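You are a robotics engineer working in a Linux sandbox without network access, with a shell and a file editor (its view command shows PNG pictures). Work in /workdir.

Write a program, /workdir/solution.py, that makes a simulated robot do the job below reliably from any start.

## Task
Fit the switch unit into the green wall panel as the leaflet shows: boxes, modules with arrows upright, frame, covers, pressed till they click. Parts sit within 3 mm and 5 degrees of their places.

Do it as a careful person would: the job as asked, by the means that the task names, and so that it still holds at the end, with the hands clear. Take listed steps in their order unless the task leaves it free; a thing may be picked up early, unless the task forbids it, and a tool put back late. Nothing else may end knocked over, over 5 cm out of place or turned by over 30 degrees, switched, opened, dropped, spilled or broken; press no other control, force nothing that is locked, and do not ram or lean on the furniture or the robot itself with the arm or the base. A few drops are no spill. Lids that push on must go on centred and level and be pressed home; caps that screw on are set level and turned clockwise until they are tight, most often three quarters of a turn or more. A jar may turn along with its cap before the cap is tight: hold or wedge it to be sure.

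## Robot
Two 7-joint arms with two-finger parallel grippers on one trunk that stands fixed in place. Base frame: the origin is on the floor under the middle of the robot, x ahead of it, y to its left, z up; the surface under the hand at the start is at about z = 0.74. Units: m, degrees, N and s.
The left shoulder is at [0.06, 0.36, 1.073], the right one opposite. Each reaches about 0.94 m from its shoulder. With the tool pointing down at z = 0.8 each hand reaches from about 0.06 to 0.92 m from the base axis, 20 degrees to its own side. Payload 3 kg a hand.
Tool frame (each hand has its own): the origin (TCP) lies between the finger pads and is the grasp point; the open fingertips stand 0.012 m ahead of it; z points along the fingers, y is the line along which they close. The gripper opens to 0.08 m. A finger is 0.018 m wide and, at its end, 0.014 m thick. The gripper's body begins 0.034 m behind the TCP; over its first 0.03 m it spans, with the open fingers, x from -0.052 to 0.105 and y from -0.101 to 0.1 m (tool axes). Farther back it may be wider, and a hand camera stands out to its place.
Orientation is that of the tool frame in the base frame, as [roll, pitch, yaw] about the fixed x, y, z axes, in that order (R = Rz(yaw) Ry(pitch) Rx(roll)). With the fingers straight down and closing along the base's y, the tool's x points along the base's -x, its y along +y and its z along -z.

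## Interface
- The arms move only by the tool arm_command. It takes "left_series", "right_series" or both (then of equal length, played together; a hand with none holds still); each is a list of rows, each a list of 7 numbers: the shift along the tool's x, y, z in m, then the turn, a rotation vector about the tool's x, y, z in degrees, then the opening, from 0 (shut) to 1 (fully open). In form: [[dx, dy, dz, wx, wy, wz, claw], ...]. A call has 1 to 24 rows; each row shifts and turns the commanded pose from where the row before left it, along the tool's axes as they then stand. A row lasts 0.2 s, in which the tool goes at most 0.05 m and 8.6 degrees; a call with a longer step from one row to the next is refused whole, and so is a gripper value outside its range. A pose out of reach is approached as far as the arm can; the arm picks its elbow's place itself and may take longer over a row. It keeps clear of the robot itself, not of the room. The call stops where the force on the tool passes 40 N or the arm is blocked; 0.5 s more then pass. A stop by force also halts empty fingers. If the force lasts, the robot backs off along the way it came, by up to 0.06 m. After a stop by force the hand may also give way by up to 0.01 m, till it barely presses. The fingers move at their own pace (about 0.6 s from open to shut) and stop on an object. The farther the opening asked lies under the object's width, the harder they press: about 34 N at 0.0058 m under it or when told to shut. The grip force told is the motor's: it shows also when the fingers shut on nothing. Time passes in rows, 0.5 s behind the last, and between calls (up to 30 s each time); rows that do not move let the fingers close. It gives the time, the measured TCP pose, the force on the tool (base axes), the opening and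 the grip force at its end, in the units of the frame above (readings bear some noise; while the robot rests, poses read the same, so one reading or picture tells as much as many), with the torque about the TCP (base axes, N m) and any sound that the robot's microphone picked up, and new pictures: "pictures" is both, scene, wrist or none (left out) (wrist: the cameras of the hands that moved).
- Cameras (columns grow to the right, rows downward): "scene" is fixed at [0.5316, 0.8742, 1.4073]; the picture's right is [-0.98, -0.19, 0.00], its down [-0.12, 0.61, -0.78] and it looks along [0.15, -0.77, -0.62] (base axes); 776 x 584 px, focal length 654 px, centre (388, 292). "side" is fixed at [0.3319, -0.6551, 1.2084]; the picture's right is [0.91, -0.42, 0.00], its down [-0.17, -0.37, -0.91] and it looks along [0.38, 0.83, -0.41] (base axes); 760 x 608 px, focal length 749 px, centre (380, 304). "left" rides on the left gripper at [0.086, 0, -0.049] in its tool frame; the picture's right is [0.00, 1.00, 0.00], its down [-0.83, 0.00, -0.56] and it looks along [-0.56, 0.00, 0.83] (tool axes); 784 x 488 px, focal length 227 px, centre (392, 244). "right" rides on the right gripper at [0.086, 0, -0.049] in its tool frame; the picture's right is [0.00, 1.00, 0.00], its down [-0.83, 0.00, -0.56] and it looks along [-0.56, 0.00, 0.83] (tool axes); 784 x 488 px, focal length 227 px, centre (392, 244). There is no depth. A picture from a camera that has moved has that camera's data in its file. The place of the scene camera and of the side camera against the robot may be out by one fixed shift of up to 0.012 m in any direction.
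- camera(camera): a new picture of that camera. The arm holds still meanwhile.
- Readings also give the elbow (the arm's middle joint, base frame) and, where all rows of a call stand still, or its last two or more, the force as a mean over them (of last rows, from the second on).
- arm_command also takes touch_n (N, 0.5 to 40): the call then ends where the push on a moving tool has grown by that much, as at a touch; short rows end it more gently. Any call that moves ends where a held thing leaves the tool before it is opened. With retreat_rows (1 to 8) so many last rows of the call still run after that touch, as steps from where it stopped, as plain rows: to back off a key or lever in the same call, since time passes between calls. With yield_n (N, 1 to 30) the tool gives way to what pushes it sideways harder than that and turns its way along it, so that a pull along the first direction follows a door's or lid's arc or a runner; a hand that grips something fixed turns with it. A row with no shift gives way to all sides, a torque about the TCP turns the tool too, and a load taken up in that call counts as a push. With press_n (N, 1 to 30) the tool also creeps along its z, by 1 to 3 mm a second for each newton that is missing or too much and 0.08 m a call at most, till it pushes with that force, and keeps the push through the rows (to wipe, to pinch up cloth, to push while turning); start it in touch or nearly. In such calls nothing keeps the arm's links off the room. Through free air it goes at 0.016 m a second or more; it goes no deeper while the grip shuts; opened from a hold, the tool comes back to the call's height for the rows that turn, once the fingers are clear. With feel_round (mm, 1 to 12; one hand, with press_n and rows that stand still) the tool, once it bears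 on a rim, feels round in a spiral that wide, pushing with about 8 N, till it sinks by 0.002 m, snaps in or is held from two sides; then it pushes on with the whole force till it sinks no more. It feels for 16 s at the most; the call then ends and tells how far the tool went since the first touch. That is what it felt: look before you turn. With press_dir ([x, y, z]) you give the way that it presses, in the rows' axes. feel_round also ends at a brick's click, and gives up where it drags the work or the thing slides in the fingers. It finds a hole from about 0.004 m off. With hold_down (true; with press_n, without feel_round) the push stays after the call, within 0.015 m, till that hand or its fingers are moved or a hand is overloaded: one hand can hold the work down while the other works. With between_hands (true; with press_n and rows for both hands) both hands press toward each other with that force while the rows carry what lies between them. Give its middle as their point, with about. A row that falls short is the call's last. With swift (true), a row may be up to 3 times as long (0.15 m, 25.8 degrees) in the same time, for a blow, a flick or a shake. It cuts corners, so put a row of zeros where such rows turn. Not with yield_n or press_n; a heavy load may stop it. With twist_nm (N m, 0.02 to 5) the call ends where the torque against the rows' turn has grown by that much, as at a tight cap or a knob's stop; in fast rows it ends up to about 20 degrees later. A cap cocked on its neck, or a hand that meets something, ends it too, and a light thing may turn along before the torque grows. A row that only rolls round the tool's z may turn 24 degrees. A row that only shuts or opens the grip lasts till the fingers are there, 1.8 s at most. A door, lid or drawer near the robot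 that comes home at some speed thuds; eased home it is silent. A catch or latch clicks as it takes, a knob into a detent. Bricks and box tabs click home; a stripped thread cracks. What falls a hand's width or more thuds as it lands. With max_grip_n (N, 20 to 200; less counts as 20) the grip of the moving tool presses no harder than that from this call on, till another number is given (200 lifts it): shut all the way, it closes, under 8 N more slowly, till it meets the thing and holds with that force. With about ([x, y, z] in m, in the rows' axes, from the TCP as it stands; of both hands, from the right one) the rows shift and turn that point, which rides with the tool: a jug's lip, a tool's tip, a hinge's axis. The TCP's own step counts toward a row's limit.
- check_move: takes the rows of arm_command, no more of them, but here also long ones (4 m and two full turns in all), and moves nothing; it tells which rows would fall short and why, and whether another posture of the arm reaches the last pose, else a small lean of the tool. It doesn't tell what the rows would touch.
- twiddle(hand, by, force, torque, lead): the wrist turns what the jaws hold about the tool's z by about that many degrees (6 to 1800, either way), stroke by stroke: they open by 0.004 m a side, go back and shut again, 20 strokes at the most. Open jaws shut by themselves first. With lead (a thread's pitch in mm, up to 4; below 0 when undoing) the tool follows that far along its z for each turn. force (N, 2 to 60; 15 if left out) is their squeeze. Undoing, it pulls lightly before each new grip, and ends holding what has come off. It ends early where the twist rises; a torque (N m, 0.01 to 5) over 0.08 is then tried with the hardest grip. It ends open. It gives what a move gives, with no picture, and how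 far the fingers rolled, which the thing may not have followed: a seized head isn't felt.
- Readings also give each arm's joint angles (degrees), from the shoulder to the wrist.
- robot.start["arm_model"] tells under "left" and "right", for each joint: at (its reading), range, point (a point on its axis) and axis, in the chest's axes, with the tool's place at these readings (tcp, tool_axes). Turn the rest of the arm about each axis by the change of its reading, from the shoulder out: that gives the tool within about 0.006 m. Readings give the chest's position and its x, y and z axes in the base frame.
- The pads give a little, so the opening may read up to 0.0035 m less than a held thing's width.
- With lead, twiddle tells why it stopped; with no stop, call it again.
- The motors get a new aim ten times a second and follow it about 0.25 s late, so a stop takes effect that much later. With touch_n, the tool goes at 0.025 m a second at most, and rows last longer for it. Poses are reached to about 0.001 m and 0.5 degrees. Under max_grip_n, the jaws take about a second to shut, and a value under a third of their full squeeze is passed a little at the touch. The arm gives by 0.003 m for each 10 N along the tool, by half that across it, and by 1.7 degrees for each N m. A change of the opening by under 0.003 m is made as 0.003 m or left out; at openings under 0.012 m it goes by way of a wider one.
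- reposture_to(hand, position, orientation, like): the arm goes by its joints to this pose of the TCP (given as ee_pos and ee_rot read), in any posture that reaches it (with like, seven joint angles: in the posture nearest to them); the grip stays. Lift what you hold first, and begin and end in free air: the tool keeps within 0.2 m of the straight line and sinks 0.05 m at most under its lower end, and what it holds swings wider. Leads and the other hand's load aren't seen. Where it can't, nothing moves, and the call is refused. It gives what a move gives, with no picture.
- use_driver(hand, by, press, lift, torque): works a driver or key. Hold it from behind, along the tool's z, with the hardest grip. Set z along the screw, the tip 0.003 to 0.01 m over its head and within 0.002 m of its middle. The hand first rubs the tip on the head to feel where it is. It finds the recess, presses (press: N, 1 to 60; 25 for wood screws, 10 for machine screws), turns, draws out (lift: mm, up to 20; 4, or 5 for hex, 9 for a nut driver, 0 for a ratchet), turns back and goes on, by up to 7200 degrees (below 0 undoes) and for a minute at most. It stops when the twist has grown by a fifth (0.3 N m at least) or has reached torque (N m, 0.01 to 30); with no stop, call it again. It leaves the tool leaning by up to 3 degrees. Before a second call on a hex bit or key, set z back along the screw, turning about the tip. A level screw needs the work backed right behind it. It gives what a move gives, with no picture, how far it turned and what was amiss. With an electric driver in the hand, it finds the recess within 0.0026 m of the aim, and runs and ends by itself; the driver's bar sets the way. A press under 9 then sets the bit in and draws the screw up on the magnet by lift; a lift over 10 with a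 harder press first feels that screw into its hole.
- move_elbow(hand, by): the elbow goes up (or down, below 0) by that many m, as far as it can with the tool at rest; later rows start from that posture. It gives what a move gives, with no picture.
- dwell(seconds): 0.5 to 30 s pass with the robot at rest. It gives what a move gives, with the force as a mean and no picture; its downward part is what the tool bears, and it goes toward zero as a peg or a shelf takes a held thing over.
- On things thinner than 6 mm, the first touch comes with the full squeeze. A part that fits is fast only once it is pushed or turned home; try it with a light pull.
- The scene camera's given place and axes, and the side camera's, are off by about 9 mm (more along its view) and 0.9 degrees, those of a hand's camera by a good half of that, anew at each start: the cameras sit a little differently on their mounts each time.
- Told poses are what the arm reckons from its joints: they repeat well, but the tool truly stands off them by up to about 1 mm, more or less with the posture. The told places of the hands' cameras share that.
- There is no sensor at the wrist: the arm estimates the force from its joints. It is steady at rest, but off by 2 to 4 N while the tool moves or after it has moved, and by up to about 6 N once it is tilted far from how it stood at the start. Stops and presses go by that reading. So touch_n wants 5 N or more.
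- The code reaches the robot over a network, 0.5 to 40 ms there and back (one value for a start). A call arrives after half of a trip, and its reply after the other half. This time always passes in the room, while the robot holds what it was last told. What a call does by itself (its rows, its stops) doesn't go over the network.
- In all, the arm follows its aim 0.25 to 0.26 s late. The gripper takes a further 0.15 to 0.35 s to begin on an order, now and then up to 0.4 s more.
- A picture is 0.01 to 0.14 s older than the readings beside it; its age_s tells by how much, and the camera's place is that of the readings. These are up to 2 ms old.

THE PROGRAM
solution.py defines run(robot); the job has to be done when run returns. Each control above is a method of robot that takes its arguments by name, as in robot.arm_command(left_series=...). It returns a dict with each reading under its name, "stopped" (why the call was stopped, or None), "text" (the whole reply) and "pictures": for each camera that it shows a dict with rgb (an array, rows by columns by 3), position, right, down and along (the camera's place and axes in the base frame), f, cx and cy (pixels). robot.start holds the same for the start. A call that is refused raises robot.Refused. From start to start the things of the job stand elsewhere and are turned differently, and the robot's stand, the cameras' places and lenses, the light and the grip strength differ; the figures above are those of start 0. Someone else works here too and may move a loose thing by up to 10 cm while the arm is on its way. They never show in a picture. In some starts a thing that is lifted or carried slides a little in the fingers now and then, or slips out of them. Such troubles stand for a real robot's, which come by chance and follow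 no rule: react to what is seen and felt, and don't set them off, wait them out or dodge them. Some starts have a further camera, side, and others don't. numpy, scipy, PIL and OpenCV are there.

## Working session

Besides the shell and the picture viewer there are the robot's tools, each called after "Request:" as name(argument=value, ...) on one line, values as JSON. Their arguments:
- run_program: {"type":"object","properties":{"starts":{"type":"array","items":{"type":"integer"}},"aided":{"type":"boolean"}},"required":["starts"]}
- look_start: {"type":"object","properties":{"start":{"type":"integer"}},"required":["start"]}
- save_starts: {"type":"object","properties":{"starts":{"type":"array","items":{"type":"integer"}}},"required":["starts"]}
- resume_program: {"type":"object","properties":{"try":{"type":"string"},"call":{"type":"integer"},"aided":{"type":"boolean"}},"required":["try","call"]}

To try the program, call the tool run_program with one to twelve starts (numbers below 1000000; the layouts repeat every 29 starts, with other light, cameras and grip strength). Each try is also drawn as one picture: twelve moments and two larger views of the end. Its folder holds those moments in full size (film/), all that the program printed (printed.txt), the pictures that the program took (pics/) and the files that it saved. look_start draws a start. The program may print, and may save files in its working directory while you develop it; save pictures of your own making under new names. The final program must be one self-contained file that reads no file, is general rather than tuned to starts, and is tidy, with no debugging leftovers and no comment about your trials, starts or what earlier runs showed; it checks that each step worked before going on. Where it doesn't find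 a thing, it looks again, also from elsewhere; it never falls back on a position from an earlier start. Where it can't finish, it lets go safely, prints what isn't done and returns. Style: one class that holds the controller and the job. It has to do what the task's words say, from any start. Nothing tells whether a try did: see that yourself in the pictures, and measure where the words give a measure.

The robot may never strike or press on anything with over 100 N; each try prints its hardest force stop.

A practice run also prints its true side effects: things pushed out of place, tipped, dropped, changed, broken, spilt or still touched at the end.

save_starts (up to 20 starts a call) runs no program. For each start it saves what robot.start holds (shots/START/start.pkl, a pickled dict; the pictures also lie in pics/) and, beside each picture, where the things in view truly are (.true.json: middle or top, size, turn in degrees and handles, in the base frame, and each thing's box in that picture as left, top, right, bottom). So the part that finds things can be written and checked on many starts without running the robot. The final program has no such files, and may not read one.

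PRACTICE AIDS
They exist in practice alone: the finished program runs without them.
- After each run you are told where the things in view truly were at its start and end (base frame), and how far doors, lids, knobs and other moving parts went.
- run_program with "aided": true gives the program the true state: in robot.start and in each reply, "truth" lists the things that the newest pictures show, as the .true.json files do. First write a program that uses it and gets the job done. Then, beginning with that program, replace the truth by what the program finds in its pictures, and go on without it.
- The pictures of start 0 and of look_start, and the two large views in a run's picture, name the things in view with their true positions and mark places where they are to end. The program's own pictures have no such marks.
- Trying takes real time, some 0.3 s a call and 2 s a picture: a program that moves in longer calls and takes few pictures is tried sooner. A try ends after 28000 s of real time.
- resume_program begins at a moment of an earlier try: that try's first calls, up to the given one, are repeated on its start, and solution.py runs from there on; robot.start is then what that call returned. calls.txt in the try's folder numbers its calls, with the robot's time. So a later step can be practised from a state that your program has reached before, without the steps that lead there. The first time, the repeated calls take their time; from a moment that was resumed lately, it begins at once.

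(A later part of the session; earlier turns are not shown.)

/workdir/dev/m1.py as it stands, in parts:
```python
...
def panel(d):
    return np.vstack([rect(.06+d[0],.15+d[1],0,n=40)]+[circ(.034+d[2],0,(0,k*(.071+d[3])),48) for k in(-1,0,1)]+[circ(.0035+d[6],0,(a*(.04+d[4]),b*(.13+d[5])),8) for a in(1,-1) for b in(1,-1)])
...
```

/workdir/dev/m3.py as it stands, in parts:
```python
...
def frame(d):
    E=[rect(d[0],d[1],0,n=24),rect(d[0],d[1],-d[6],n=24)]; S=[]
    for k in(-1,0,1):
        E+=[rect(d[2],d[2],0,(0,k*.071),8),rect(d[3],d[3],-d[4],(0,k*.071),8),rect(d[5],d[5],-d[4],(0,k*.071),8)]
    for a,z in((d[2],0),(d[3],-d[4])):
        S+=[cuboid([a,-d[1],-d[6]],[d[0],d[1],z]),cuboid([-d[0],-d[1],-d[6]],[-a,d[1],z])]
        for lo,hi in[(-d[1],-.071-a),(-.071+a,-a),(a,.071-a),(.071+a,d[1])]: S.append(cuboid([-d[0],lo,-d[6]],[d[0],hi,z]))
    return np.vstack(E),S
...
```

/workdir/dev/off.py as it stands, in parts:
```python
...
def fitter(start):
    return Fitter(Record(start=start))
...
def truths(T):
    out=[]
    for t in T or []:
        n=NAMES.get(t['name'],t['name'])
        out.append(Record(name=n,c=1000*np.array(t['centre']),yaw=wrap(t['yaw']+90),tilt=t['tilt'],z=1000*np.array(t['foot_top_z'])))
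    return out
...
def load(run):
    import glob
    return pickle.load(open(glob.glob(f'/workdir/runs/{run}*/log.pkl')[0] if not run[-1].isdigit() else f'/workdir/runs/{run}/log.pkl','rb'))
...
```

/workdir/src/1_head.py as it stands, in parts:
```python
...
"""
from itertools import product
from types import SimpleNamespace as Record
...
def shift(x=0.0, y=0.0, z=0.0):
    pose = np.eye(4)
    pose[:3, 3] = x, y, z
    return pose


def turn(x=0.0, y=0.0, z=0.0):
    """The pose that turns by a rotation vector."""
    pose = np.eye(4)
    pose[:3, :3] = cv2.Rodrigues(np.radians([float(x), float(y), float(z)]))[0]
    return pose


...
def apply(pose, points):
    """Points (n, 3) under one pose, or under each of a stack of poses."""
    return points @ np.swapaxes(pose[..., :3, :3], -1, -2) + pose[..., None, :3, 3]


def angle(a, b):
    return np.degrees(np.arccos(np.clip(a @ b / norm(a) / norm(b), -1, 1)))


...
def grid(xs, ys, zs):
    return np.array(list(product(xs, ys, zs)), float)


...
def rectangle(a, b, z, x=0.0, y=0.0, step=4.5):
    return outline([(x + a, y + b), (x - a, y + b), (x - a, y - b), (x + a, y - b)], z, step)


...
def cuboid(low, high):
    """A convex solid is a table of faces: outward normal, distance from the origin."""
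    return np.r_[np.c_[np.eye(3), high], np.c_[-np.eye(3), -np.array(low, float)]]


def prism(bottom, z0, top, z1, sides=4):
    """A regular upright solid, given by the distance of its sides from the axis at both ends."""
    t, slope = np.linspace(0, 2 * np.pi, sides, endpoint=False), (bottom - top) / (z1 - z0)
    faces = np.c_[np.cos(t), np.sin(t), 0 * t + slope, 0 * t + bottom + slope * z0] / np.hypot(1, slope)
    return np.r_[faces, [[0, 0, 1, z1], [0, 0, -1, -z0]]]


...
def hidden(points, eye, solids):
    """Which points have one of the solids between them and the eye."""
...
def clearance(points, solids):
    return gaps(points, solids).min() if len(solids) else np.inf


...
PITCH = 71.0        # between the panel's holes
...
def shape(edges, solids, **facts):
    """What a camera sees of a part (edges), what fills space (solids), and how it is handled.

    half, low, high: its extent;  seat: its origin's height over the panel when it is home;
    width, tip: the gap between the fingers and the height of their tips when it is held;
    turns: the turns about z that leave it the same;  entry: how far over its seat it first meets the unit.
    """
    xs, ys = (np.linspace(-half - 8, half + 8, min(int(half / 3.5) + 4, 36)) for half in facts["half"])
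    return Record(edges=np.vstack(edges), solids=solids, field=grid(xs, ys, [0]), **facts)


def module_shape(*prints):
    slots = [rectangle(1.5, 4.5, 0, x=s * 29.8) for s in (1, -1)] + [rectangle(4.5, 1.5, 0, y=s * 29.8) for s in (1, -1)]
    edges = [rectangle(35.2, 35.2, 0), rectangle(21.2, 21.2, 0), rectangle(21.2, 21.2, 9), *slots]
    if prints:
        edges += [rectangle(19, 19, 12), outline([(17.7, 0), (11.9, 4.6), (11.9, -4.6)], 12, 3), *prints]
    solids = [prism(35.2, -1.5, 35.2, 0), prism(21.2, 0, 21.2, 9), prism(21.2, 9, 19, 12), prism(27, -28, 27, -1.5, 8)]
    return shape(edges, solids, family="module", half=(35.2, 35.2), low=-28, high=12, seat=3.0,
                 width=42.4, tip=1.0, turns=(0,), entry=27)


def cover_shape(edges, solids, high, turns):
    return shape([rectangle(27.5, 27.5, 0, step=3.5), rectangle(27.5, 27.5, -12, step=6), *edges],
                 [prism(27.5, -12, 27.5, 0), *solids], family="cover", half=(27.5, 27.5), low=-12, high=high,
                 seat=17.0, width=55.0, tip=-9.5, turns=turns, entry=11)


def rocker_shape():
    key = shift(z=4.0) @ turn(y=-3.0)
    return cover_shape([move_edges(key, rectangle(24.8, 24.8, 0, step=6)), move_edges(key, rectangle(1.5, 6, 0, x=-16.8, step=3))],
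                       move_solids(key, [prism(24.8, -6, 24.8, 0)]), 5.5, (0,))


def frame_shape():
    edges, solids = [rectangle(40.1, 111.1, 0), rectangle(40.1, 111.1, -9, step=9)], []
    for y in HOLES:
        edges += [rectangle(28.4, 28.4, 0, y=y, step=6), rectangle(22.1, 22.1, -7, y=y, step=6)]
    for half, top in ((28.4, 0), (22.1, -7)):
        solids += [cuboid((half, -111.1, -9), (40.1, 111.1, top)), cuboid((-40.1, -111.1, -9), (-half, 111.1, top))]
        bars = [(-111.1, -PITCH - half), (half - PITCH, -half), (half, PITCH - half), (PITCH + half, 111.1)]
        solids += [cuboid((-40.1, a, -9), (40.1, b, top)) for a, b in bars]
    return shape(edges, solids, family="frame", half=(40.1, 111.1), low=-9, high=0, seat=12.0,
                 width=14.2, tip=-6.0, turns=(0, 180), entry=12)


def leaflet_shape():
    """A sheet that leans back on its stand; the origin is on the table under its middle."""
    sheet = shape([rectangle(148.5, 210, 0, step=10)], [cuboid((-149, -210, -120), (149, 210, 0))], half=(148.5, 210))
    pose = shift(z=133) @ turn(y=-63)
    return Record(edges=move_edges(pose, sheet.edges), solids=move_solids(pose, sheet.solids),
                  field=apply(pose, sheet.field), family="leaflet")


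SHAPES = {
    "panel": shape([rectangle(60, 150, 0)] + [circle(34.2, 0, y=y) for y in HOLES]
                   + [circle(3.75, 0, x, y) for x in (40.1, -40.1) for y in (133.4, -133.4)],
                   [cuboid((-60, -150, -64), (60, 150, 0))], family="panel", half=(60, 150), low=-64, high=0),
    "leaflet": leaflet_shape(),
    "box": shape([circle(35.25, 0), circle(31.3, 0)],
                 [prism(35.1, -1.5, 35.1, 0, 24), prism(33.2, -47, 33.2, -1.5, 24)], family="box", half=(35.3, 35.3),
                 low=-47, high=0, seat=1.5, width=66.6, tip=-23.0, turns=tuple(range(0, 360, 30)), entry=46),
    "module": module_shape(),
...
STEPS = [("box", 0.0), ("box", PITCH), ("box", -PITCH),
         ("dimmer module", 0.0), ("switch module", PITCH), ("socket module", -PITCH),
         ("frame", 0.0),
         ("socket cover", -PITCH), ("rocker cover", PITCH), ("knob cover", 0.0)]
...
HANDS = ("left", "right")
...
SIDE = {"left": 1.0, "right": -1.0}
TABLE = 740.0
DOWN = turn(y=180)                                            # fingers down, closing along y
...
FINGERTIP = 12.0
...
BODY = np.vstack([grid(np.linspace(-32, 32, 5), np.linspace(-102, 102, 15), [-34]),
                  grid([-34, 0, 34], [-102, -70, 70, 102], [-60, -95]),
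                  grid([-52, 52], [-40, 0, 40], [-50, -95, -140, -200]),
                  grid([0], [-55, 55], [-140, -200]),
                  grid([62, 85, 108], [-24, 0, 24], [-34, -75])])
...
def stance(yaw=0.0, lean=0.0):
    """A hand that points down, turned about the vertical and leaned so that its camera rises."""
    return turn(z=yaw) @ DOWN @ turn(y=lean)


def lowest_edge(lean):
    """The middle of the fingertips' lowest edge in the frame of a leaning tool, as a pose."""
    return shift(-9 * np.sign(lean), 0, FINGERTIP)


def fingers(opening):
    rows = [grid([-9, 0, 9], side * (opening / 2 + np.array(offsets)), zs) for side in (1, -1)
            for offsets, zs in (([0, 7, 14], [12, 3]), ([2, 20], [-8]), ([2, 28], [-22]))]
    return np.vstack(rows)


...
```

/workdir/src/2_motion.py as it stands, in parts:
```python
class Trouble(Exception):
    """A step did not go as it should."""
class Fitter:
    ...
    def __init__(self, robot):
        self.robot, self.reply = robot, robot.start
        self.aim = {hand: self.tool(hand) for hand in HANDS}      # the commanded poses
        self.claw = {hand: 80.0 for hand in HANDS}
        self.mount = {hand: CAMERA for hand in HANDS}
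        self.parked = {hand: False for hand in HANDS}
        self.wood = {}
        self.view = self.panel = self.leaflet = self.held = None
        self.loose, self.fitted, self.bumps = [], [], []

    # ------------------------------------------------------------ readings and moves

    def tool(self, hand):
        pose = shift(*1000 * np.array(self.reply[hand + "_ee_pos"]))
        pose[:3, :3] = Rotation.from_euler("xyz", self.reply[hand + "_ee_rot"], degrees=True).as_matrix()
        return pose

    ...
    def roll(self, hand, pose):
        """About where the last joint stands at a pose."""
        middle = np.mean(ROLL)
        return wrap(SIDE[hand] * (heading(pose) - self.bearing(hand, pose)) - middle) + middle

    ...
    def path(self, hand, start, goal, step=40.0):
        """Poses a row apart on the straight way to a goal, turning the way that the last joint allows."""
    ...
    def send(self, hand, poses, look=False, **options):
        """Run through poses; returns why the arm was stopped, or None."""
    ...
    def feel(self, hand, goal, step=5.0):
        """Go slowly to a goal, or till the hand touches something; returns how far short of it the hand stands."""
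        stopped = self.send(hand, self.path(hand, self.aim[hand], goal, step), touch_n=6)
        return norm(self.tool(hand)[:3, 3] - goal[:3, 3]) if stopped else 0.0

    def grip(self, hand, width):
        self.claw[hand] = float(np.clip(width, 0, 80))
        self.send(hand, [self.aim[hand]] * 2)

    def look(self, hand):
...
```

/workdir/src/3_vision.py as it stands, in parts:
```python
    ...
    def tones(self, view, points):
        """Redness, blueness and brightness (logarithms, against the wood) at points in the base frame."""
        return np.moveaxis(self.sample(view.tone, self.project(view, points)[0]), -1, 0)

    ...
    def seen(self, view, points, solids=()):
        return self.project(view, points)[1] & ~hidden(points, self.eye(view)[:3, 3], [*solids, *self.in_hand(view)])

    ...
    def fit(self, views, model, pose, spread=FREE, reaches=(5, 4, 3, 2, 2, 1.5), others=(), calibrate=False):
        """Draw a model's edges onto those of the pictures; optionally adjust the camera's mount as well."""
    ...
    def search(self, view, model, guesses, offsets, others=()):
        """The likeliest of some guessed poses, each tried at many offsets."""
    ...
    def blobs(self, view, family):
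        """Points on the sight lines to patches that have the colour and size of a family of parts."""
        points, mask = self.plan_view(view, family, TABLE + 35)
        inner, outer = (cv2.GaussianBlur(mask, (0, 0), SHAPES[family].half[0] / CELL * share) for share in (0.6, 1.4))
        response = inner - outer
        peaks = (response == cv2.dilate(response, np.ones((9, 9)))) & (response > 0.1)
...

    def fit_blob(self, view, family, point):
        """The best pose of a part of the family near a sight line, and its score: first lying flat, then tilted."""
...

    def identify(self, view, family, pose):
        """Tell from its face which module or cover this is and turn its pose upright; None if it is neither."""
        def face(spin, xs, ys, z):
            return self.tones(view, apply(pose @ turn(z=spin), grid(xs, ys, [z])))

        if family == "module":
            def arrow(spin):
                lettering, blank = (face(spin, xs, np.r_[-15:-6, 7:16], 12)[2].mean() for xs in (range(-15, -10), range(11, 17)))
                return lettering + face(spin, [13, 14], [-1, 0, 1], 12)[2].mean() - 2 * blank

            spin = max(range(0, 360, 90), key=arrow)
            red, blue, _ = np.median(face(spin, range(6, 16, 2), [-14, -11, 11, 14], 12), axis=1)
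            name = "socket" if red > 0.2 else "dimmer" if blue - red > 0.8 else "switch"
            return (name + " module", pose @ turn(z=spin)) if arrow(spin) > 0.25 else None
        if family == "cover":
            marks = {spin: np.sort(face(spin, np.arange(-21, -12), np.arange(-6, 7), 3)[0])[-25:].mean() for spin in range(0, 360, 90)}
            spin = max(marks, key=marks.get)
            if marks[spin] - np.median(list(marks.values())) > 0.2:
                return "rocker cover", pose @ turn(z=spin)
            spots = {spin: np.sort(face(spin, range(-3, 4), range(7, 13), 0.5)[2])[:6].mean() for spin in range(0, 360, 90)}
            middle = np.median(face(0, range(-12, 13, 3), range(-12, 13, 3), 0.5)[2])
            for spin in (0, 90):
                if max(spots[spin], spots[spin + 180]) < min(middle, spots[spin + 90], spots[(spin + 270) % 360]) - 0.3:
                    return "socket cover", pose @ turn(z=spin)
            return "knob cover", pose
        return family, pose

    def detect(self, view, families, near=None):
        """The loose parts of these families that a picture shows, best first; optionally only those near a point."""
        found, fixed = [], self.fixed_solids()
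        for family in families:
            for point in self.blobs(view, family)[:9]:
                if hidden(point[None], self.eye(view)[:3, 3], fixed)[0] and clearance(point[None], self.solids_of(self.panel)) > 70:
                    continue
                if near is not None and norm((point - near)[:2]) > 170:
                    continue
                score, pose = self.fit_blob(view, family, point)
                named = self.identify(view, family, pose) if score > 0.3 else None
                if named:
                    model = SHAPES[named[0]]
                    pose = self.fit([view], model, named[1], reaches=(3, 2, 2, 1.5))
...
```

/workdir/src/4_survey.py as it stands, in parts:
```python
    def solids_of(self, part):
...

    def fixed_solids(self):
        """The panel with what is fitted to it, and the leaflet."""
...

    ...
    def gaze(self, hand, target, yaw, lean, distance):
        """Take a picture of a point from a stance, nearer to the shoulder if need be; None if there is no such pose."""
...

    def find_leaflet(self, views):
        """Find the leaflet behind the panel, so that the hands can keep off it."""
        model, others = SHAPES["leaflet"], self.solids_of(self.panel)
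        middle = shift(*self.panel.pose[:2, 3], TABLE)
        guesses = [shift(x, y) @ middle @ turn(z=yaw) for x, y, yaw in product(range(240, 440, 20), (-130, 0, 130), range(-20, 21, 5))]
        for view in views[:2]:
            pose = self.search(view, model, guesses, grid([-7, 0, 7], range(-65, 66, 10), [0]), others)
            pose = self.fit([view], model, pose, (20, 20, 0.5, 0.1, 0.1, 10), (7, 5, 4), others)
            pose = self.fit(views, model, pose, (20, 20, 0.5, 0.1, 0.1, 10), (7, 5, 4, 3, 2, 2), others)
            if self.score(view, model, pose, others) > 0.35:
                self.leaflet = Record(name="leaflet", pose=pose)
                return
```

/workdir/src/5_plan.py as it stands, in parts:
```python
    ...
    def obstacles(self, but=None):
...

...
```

```bash
cd /workdir && python3 - <<'EOF'
p='src/1_head.py'; s=open(p).read()
s=s.replace("key = shift(z=4.0) @ turn(y=-3.0)","key = shift(z=4.1) @ turn(y=-3.5)").replace("rectangle(24.8, 24.8, 0, step=6)","rectangle(24, 24, 0, step=6)").replace("prism(24.8, -6, 24.8, 0)","prism(24, -6, 24, 0)")
s=s.replace("[cuboid((-149, -210, -120), (149, 210, 0))]","[cuboid((-149, -210, -120), (149, 210, 0))]")
s=s.replace('''    width, tip: the gap between the fingers and the height of their tips when it is held;
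    turns: the turns about z that leave it the same;  entry: how far over its seat it first meets the unit.''','''    width, tip: the gap between the fingers and the height of their tips when it is held;
    gapes: the openings to come with and to let go with;  landing: the height over the panel of what the tips meet;
    turns: the turns about z that leave it the same;  entry: how far over its seat it first meets the unit.''')
s=s.replace("width=42.4, tip=1.0, turns=(0,), entry=27)","width=42.4, tip=1.0, gapes=(62, 50), landing=0, turns=(0,), entry=27)")
s=s.replace("seat=17.0, width=55.0, tip=-9.5, turns=turns, entry=11)","seat=17.0, width=55.0, tip=-9.5, gapes=(70, 62), landing=12, turns=turns, entry=11)")
s=s.replace("width=14.2, tip=-6.0, turns=(0, 180), entry=12)","width=14.2, tip=-6.0, gapes=(26, 24), landing=15, turns=(0, 180), entry=12)")
s=s.replace("seat=1.5, width=66.6, tip=-23.0, turns=tuple(range(0, 360, 30)), entry=46),","seat=1.5, width=66.6, tip=-23.0, gapes=(80, 80), landing=1.5,\n                 turns=tuple(range(0, 360, 30)), entry=46),")
s=s.replace("from itertools import product","from collections import Counter\nfrom itertools import product")
open(p,'w').write(s)

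p='src/3_vision.py'; s=open(p).read()
a=s.index('    def identify(')
s=s[:a]+'''    def identify(self, view, family, pose):
        """Tell from its face which part of its family this is; returns it with an upright pose, or None."""
        def face(spin, xs, ys, z):
            return self.tones(view, apply(pose @ turn(z=spin), grid(xs, ys, [z])))

        def arrow(spin):
            lettering, blank = (face(spin, xs, np.r_[-15:-6, 7:16], 12)[2].mean() for xs in (range(-15, -10), range(11, 17)))
            return lettering + face(spin, [13, 14], [-1, 0, 1], 12)[2].mean() - 2 * blank

        def mark(spin):
            return np.sort(face(spin, range(-21, -12), range(-6, 7), 3)[0])[-25:].mean()

        def holes(spin):
            def darkest(spin):
                return np.sort(face(spin, range(-3, 4), range(7, 13), 0.5)[2])[:6].mean()
            return (darkest(spin + 90) + darkest(spin + 270) - darkest(spin) - darkest(spin + 180)) / 2

        quarters, choices = range(0, 360, 90), [(family, 0, 0.0)]
        if family == "module":
            spin = max(quarters, key=arrow)
            red, blue, _ = np.median(face(spin, range(6, 16, 2), [-14, -11, 11, 14], 12), axis=1)
            name = "socket" if red > 0.2 else "dimmer" if blue - red > 0.6 else "switch"
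            choices = [(name + " module", spin, 0.0)] * bool(arrow(spin) > 0.15)
        elif family == "cover":
            spin, across = max(quarters, key=mark), max((0, 90), key=holes)
            choices = [("knob cover", 0, 0.0), ("socket cover", across, np.clip(holes(across) - 0.15, -0.1, 0.15))]
            if mark(spin) - np.median([mark(other) for other in quarters]) > 0.2:
                choices = [("rocker cover", spin, 0.0)]
        parts = []
        for name, spin, bonus in choices:
            fitted = self.fit([view], SHAPES[name], pose @ turn(z=spin), (5, 5, 5, 8, 8, 8), (3, 2, 2, 1.5))
            parts.append((Record(name=name, pose=fitted, score=self.score(view, SHAPES[name], fitted)), bonus))
        return max(parts, key=lambda item: item[0].score + item[1])[0] if parts else None

    def detect(self, view, families):
        """The loose parts of these families that a picture shows."""
        found, eye = [], self.eye(view)[:3, 3]
        behind = self.solids_of(self.leaflet) if self.leaflet else []
        for family in families:
            points = self.blobs(view, family)
            points = points[~hidden(points, eye, behind) & (abs(apply(inv(self.panel.pose), points)[:, :2]) < (340, 520)).all(1)]
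            for point in points[:7]:
                score, pose = self.fit_blob(view, family, point)
                part = self.identify(view, family, pose) if score > 0.3 else None
                if part and part.score > 0.4 and -12 < part.pose[2, 3] + SHAPES[family].low - TABLE < 130:
                    if not any(norm(part.pose[:3, 3] - fixed.pose[:3, 3]) < 9 and family in fixed.name for fixed in self.fitted):
                        found.append(part)
        return found
'''
open(p,'w').write(s)

p='src/4_survey.py'; s=open(p).read()
a=s.index('    def find_leaflet(')
s=s[:a]+'''    def find_leaflet(self, views):
        """Find the leaflet behind the panel, so that the hands can keep off it."""
        model, others, upright = SHAPES["leaflet"], self.solids_of(self.panel), (20, 20, 0.5, 0.1, 0.1, 10)
        middle = shift(*self.panel.pose[:2, 3], TABLE)
        for near in range(240, 440, 40):
            guesses = [shift(near + x, y) @ middle @ turn(z=yaw) for x, y, yaw in product((0, 20), (-130, 0, 130), range(-20, 21, 5))]
            pose = self.search(views[0], model, guesses, grid([-7, 0, 7], range(-65, 66, 10), [0]), others)
            pose = self.fit(views[:1], model, pose, upright, (7, 5, 4), others)
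            pose = self.fit(views, model, pose, upright, (7, 5, 4, 3, 2, 2), others)
            score = self.score(views[0], model, pose, others)
            if score > (self.leaflet.score if self.leaflet else 0.3):
                self.leaflet = Record(name="leaflet", pose=pose, score=score)

    def shows(self, view, part):
        """Whether a picture should show a part well enough to judge it."""
        sight, model = self.eye(view)[:3, 3] - part.pose[:3, 3], SHAPES[part.name]
        rim = apply(part.pose, rectangle(*model.half, model.high, step=20)[:, :3])
        return norm(sight) < 400 and angle(sight, part.pose[:3, 2]) < 58 and self.seen(view, rim, self.fixed_solids()).mean() > 0.7

    def note(self, found):
        """Add findings to the list of loose parts: the best at each place, and no more of a kind than the kit has."""
        wanted = Counter(name for name, _ in STEPS) - Counter(part.name for part in [*self.fitted, self.held] if part)
        found, self.loose = sorted(found + self.loose, key=lambda part: -part.score), []
        for part in found:
            middle = part.pose[None, :3, 3]
            rivals = [other for other in self.loose if (abs(apply(inv(other.pose), middle)[0]) < np.r_[SHAPES[other.name].half, 20] + 8).all()]
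            if wanted[part.name] and not rivals:
                wanted[part.name] -= 1
                self.loose.append(part)

    def review(self, views, families=()):
        """Check the known parts against new pictures, and search those for these families and for parts that have gone."""
        def judge(part):
            showing, model = [view for view in views if self.shows(view, part)], SHAPES[part.name]
            pose = self.fit(showing, model, part.pose, (5, 5, 5, 5, 5, 5)) if showing else part.pose
            scores = [self.score(view, model, pose) for view in showing] or [0.8 * part.score]
            return pose, (max(scores) + np.mean(scores)) / 2

        families = set(families)
        for part in self.loose:
            if part.score and any(self.shows(view, part) for view in views) and judge(part)[1] < 0.35:
                part.score = 0.0
                families.add(SHAPES[part.name].family)
        found = [part for view in views for part in self.detect(view, sorted(families))]
        for part in found:
            part.pose, part.score = judge(part)
        self.note(found)

    def survey(self, hand, families, x=0.0, y=250.0):
        """Look at a stretch of the table beside the panel from both sides."""
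        places = apply(self.panel.pose, np.array([[x + 15, y * SIDE[hand], -55], [x + 140, y * SIDE[hand], -55]]))
        self.grip(hand, 80)
        views = [self.gaze(hand, places[0], 0, 15, 260), self.gaze(hand, places[1], 180, 24, 225)]
        self.review([view for view in views if view], families)

    def locate(self, name):
        """The loose parts of a name, looked for in ever more places till there is one."""
        family = SHAPES[name].family
        tours = [(hand, x, y) for x, y in ((0, 250), (0, 0), (-130, 150), (0, 380), (30, 170)) for hand in HANDS]
        tours.sort(key=lambda tour: tours.index(tour) // 2 + 0.5 * self.parked[tour[0]])
        for hand, x, y in [*tours, (None, 0, 0)]:
            known = [part for part in self.loose if part.name == name and part.score > 0.42]
            if known:
                return known
            if hand:
                self.survey(hand, [family], x, y)
        raise Trouble(f"no {name} was found")
'''
s=s.replace("tours.sort(key=lambda tour: tours.index(tour) // 2 + 0.5 * self.parked[tour[0]])\n        ","")
s=s.replace("for hand in HANDS]\n        for hand, x, y in [*tours","\n                 for hand in sorted(HANDS, key=self.parked.get)]\n        for hand, x, y in [*tours").replace("170)) \n","170))\n")
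open(p,'w').write(s)

p='src/2_motion.py'; s=open(p).read()
s=s.replace('''        self.loose, self.fitted, self.bumps = [], [], []
''','''        self.loose, self.fitted, self.bumps = [], [], []
        self.tried = Counter()
''')
s=s.replace('''        stopped = self.send(hand, self.path(hand, self.aim[hand], goal, step), touch_n=6)
        return norm(self.tool(hand)[:3, 3] - goal[:3, 3]) if stopped else 0.0
''','''        self.send(hand, self.path(hand, self.aim[hand], goal, step), touch_n=6)
        return norm(self.tool(hand)[:3, 3] - goal[:3, 3])
''')
s=s.replace('''        self.claw[hand] = float(np.clip(width, 0, 80))
        self.send(hand, [self.aim[hand]] * 2)
''','''        if width != self.claw[hand]:
            self.claw[hand] = width
            self.send(hand, [self.aim[hand]] * 2)
''')
open(p,'w').write(s)
EOF
cat >> src/5_plan.py <<'EOF'

    def room(self, pose, opening, solids):
        """The gap around the fingers at a pose, or around the hand's body less its margin, whichever is smaller."""
        body = apply(pose, BODY)
        return min(clearance(apply(pose, fingers(opening)), solids), clearance(body, solids) - 5, body[:, 2].min() - TABLE - 25)

    @staticmethod
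    def grasps(model):
        """The ways to hold a part: a key, the lean, and the tool's pose in the part's frame."""
        spins = {"box": model.turns, "frame": (0, 180)}.get(model.family, (0, 90, 180, 270))
        for spin, y, lean in product(spins, (-PITCH / 2, PITCH / 2) if model.family == "frame" else (0,), range(-30, 36, 5)):
            grasp = shift(y=y) @ stance(spin, lean)
            yield (spin, y), lean, shift(z=model.tip - (grasp @ lowest_edge(lean))[2, 3]) @ grasp

    @staticmethod
    def tip_height(grasp):
        return apply(grasp, grid([-9, 9], [0], [FINGERTIP]))[:, 2].min()

    def drop(self, model, grasp):
        """How far over its seat a part is when the fingers that hold it can go no lower."""
        return max(0.0, model.landing - model.seat - self.tip_height(grasp))

    @staticmethod
    def hover(part, grasp):
        model = SHAPES[part.name]
        return part.pose @ shift(z=model.high - model.tip + 22) @ grasp

    def plans(self, part, seats):
        """The ways to pick a part up and bring it to one of the seats, easiest first."""
        model, options = SHAPES[part.name], []
        for hand, (key, lean, grasp) in product(HANDS, self.grasps(model)):
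            pick = part.pose @ grasp
            slack = min(self.slack(hand, pick), self.slack(hand, self.hover(part, grasp)), self.slack(hand, shift(z=70) @ pick))
            for number, seat in enumerate(seats if slack > 2 else []):
                place = seat @ shift(z=self.drop(model, grasp) + 2) @ grasp
                spare = min(slack, self.slack(hand, place), self.slack(hand, shift(z=40) @ place))
                cost = abs(lean) + 0.3 * angle(pick[:3, 2], DOWN[:3, 2]) + 0.02 * abs(self.roll(hand, pick) - self.roll(hand, place))
                cost += 0.6 * max(0, 25 - spare) + 14 * self.tried[part.name, hand, key] + 2 * self.parked[hand]
                if spare > 2:
                    options.append(Record(cost=cost, hand=hand, key=key, grasp=grasp, seat=number, pick=pick, place=place))
        solids, plans = self.obstacles(but=part), []
        for plan in sorted(options, key=lambda option: option.cost):
            if len(plans) > 12 and plan.cost > plans[0].cost:
                break
            plan.gape = max(model.gapes, key=lambda gape: min(self.room(plan.pick, gape, solids), 4))
            gap = min(self.room(part.pose @ shift(z=z) @ plan.grasp, plan.gape, solids) for z in (0, 15, 30))
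            if gap > 0.5 and self.room(plan.place, model.gapes[1], solids) > 0.5:
                plan.cost += 2.5 * max(0, 9 - gap)
                plans = sorted(plans + [plan], key=lambda option: option.cost)
        return plans

    def seats(self, name, y):
        """The poses in which a part is home at a place along the panel."""
        return [self.panel.pose @ shift(0, y, SHAPES[name].seat) @ turn(z=spin) for spin in SHAPES[name].turns]

    def spots(self, name, but=None):
        """Poses on the free table in front of the panel where a part can be laid down."""
        model, solids = SHAPES[name], self.obstacles(but)
        for y, x in product((0, -110, 110, -220, 220), (-190, -240)):
            pose = shift(x, y, TABLE - model.low - self.panel.pose[2, 3]) @ self.panel.pose
            if clearance(pose[None, :3, 3], solids) > max(model.half) + 45:
                yield from (pose @ turn(z=spin) for spin in range(0, 360, 45))
EOF
cd dev && cat > t10.py <<'EOF'
from off import *
import re
LEAF={}
for i in range(29):
    S=pickle.load(open(f'/workdir/shots/{i}/start.pkl','rb')); F=fitter(S)
    import glob
    T={}
    for f in glob.glob(f'/workdir/shots/{i}/pics/*.true.json'):
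        for t in truths(json.load(open(f))['things']): T[t.name,tuple(t.c)]=t
    T=list(T.values()); tp=[t for t in T if t.name=='panel'][0]
    F.panel=Record(name='panel',pose=shift(*tp.c[:2],816))
    l=[t for t in T if 'leaflet' in t.name]
    if l: F.leaflet=Record(name='leaflet',pose=shift(*l[0].c[:2],740)@turn(z=l[0].yaw)@shift(-25))
    else: F.leaflet=Record(name='leaflet',pose=shift(tp.c[0]+310,tp.c[1],740))
    for t in T:
        if t.name in SHAPES and t.name!='panel':
            m=SHAPES[t.name]; d=t.c[:2]-tp.c[:2]
            tl=turn(x=-t.tilt*np.sign(d[1])) if abs(d[1])>360 else turn(y=t.tilt*np.sign(d[0]))
            F.loose.append(Record(name=t.name,pose=shift(*t.c)@tl@turn(z=t.yaw)@shift(z=-(m.low+m.high)/2),score=1))
    out=[]; t0=time.time()
    for name,y in STEPS:
        best=[(F.plans(p,F.seats(name,y))[:1],p) for p in F.loose if p.name==name]
        ok=[(pl[0],p) for pl,p in best if pl]
        if ok:
            pl,p=min(ok,key=lambda a:a[0].cost); lean=angle(pl.grasp[:3,2],DOWN[:3,2]); out.append(f'{pl.hand[0]}{pl.key[0]:<3}/{lean:2.0f}c{pl.cost:2.0f}')
        elif best:
            p=best[0][1]; out.append('STAGE %d  '%len(F.plans(p,list(F.spots(name,p)))))
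        else: p=None; out.append('??')
        F.loose=[q for q in F.loose if q is not p]; F.fitted.append(Record(name=name,pose=F.seats(name,y)[0]))
    print(i,tp.c[:2].astype(int),'L' if l else '-',' '.join(out),'%.0fs'%(time.time()-t0))
EOF
python3 t10.py
```

```text
0 [650 150] - l210/ 0c 0 l210/ 0c 0 l270/ 0c 0 r90 /10c15 l180/ 0c 6 l270/ 0c 6 l180/ 0c 0 l180/10c14 l180/ 0c 2 r270/ 0c 1 2s
1 [550   0] L l210/ 0c 0 l210/ 0c 0 l240/ 0c 0 r0  / 0c 0 r0  / 0c 3 r90 / 0c 0 l180/ 0c 0 l180/ 0c 0 l180/ 0c 2 r0  / 0c 0 3s
2 [600   0] - l30 / 0c 0 l270/ 0c 0 l210/ 0c 0 r90 / 0c 2 r0  / 0c 2 r90 / 0c 0 r180/ 0c 0 l180/10c13 l270/ 0c 1 r180/ 0c 1 2s
3 [650   0] - l330/ 0c 0 l270/ 0c 0 l270/ 0c 0 r180/ 0c 3 r90 / 0c 3 l180/ 5c11 l180/10c15 STAGE 0   l180/ 0c 3 r180/ 0c 1 2s
4 [600   0] - l120/ 0c 0 l270/ 0c 0 l270/ 0c 0 r90 / 0c 2 r0  / 0c 3 r90 / 0c 0 r180/ 0c 0 l180/10c13 l0  /15c18 r270/ 0c 0 2s
5 [550 -50] L l30 / 0c 0 r210/ 0c 0 l270/ 0c 0 r180/ 0c 1 r90 / 0c 1 l0  /35c70 r180/10c13 l270/ 5c12 l0  / 0c 1 r0  / 0c 0 3s
6 [650 150] - l180/ 0c 0 l210/ 0c 0 l30 / 0c 0 l270/ 5c11 l180/ 0c 3 r0  /15c37 l180/ 0c 0 STAGE 0   l270/ 0c 0 r90 / 0c 1 2s
7 [650  50] - l30 / 0c 0 l270/ 0c 0 l240/ 0c 0 r90 / 5c 9 r90 / 0c 2 r180/ 0c 3 l180/ 5c 7 l180/15c23 l0  / 0c 2 r270/ 0c 0 2s
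8 [600   0] - l210/ 0c 0 l150/ 0c 0 l270/ 0c 0 r90 / 0c 3 r0  / 0c 8 r0  / 0c11 l180/ 0c 0 l180/10c13 l0  / 0c 1 r90 / 0c 0 2s
9 [650  50] - l270/ 0c 0 l270/ 0c 0 l270/ 0c 0 r90 / 0c 2 r0  / 0c 1 r180/ 0c 0 l180/ 5c 7 l90 / 0c 6 l0  / 0c 2 r180/ 0c 0 2s
10 [600 150] - l90 / 0c 0 l270/ 0c 0 l270/ 0c 0 r90 / 5c13 l270/ 0c 3 r0  / 0c 0 l180/ 0c 0 l180/10c14 l0  / 0c 2 r180/ 0c 1 2s
11 [650 100] - l0  / 0c 0 l270/ 0c 0 l270/ 0c 0 r90 / 0c 2 r180/ 5c 9 r180/ 0c 5 l180/ 0c 0 l180/10c13 l270/25c55 r180/ 0c 0 2s
12 [600 150] - l90 / 0c 0 l270/ 0c 0 l210/ 0c 0 r180/ 0c 1 l180/ 0c 1 r0  / 0c 9 l180/ 0c 0 l180/10c14 l270/ 0c 1 r180/ 0c 1 2s
13 [600   0] - l270/ 0c 0 l60 / 0c 0 l270/ 0c 0 r90 / 0c 1 r0  / 0c 0 r0  / 0c 2 l180/ 0c 0 l180/10c13 l180/ 0c 0 r180/ 0c 0 2s
14 [600 150] - l240/ 0c 0 l270/ 0c 0 l270/ 0c 0 r90 / 0c 2 l180/ 0c 9 r90 / 0c 0 l180/ 0c 0 l0  / 5c 9 l180/ 0c 3 r0  / 0c 0 2s
15 [650   0] - l270/ 0c 0 l270/ 0c 0 l210/ 0c 0 r0  / 0c 1 r0  / 0c10 l0  / 0c 3 l180/10c15 l270/ 5c15 l0  / 0c 0 r90 / 0c 1 2s
16 [650 150] - l0  / 0c 0 l150/ 0c 0 l180/ 0c 0 r0  / 0c 3 l0  / 0c 6 r90 / 0c 0 l180/ 0c 0 STAGE 0   l0  / 0c 0 r180/ 0c 0 2s
17 [550  50] - l270/ 0c 0 l300/ 0c 0 l270/ 0c 0 r90 / 5c 8 r90 / 0c 1 l270/ 0c 2 l180/ 0c 0 l180/10c14 STAGE 59   r270/ 0c 0 3s
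18 [600   0] - l330/ 0c 0 l270/ 0c 0 l270/ 0c 0 r180/30c35 r90 / 0c 2 r180/ 0c 2 l180/ 0c 0 l270/ 0c 2 l0  / 0c 3 r270/ 0c 1 2s
19 [550 100] - l60 / 0c 0 l270/ 0c 0 l270/ 0c 0 l270/ 0c 6 l0  / 0c 1 r90 / 0c 0 l180/ 0c 0 l180/10c14 l0  /10c16 r0  / 0c 1 2s
20 [600 100] - l0  / 0c 0 l270/ 0c 0 l270/ 0c 0 r90 / 5c 9 r0  / 0c 1 r90 / 0c 7 l180/ 0c 0 l180/ 5c 8 l270/15c20 r270/ 0c 1 2s
21 [700   0] - l30 / 0c 0 l270/ 0c 0 l270/ 0c 0 r0  / 0c12 r0  / 0c 1 r90 / 0c10 r180/20c40 l0  /10c16 l180/ 0c 2 r270/10c19 2s
22 [650  50] - l120/ 0c 0 l60 / 0c 0 l270/ 0c 0 r180/ 0c 7 r180/ 0c 3 r90 / 0c 0 l180/ 5c 7 l90 / 0c 2 l180/ 0c 2 r270/ 0c 0 2s
23 [550  50] - l210/ 0c 0 l270/ 0c 0 l270/ 0c 0 r0  / 0c 1 r90 / 0c 2 l270/15c25 l180/ 0c 0 l180/10c14 l270/ 0c 1 r90 / 0c 0 2s
24 [550 100] - l60 / 0c 0 l270/ 0c 0 l150/ 0c 0 l270/ 0c 2 l0  / 0c 0 r90 / 0c 0 l180/ 0c 0 l180/30c46 l180/ 0c 3 r180/ 0c 0 2s
25 [650 150] - l0  / 0c 0 l210/ 0c 0 l270/ 0c 0 r180/ 5c21 l0  / 0c 3 l0  / 0c 2 l180/ 0c 0 l0  /15c20 l0  /30c39 r270/ 0c 0 2s
26 [600  50] - l210/ 0c 0 l270/ 0c 0 l240/ 0c 0 r90 / 0c 2 r0  / 0c 1 r90 / 0c 0 l180/ 0c 0 l90 / 0c 2 l0  / 0c 3 r270/ 0c 0 2s
27 [650  50] - l270/ 0c 0 l270/ 0c 0 l270/ 0c 6 r180/ 0c 0 l270/ 0c 9 r180/ 0c 8 l180/ 5c 7 STAGE 0   l270/ 0c 2 r270/ 0c 1 2s
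28 [600   0] - l90 / 0c 0 l270/ 0c 0 l210/ 0c 0 r90 / 0c 0 r0  / 0c 1 r0  / 0c 2 r180/ 0c 0 STAGE 0   l180/ 0c 1 r270/ 0c 1 4s
```

```bash
cd /workdir/dev && sed -e 's/tp.c\[0\]+310/tp.c[0]+365/' -e 's/for i in range(29):/for i in (3,5,6,11,16,17,18,21,24,25,27,28):/' -e "s/out.append('STAGE %d  '%len(F.plans(p,list(F.spots(name,p)))))/out.append('STAGE %d  '%len(F.plans(p,list(F.spots(name,p))))); print('   ',name,untwist(p.pose),[(k,lean,round(F.slack('left',p.pose@g)),round(F.room(p.pose@g,62,F.obstacles(p)))) for k,lean,g in F.grasps(SHAPES[name]) if F.slack('left',p.pose@g)>-5 and lean%10==0])/" t10.py > t10b.py && python3 t10b.py
```

```text
3 [650   0] - l330/ 0c 0 l270/ 0c 0 l270/ 0c 0 r180/ 0c 3 r90 / 0c 3 l180/ 5c11 l180/10c15 l270/30c49 l180/ 0c 3 r180/ 0c 1 2s
5 [550 -50] L l30 / 0c 0 r210/ 0c 0 l270/ 0c 0 r180/ 0c 1 r90 / 0c 1 l0  /35c70 r180/10c13 l270/ 5c12 l0  / 0c 1 r0  / 0c 0 3s
6 [650 150] - l180/ 0c 0 l210/ 0c 0 l30 / 0c 0 l270/ 5c11 l180/ 0c 3 r0  /15c37 l180/ 0c 0 l270/25c36 l270/ 0c 0 r90 / 0c 1 2s
11 [650 100] - l0  / 0c 0 l270/ 0c 0 l270/ 0c 0 r90 / 0c 2 r180/ 5c 9 r180/ 0c 5 l180/ 0c 0 l180/ 0c 0 l270/25c55 r180/ 0c 0 2s
16 [650 150] - l0  / 0c 0 l150/ 0c 0 l180/ 0c 0 r0  / 0c 3 l0  / 0c 6 r90 / 0c 0 l180/ 0c 0 l90 /30c36 l0  / 0c 0 r180/ 0c 0 2s
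17 [550  50] - l270/ 0c 0 l300/ 0c 0 l270/ 0c 0 r90 / 5c 8 r90 / 0c 1 l270/ 0c 2 l180/ 0c 0 l180/ 0c 1 l0  /30c57 r270/ 0c 0 2s
18 [600   0] - l330/ 0c 0 l270/ 0c 0 l270/ 0c 0 r180/30c35 r90 / 0c 2 r180/ 0c 2 l180/ 0c 0 l180/ 0c 2 l0  / 0c 3 r270/ 0c 1 2s
21 [700   0] - l30 / 0c 0 l270/ 0c 0 l270/ 0c 0 r0  / 0c12 r0  / 0c 1 r90 / 0c10 r180/20c40 l0  /10c16 l180/ 0c 2 r270/10c19 2s
24 [550 100] - l60 / 0c 0 l270/ 0c 0 l150/ 0c 0 l270/ 0c 2 l0  / 0c 0 r90 / 0c 0 l180/ 0c 0 l180/ 0c 5 l180/ 0c 3 r180/ 0c 0 2s
25 [650 150] - l0  / 0c 0 l210/ 0c 0 l270/ 0c 0 r180/ 5c21 l0  / 0c 3 l0  / 0c 2 l180/ 0c 0 l180/ 0c 0 l180/25c38 r270/ 0c 0 2s
    socket cover [857.69 237.   762.4   -6.42  15.13 -45.69] [((0, 0), -30, 15, -5), ((90, 0), -30, -3, -4), ((270, 0), 30, -3, 5)]
27 [650  50] - l270/ 0c 0 l270/ 0c 0 l270/ 0c 6 r180/ 0c 0 l270/ 0c 9 r180/ 0c 8 l180/ 5c 7 STAGE 0   l270/ 0c 2 r270/ 0c 1 1s
28 [600   0] - l90 / 0c 0 l270/ 0c 0 l210/ 0c 0 r90 / 0c 0 r0  / 0c 1 r0  / 0c 2 r180/ 0c 0 l90 /20c28 l180/ 0c 1 r270/ 0c 1 2s
```

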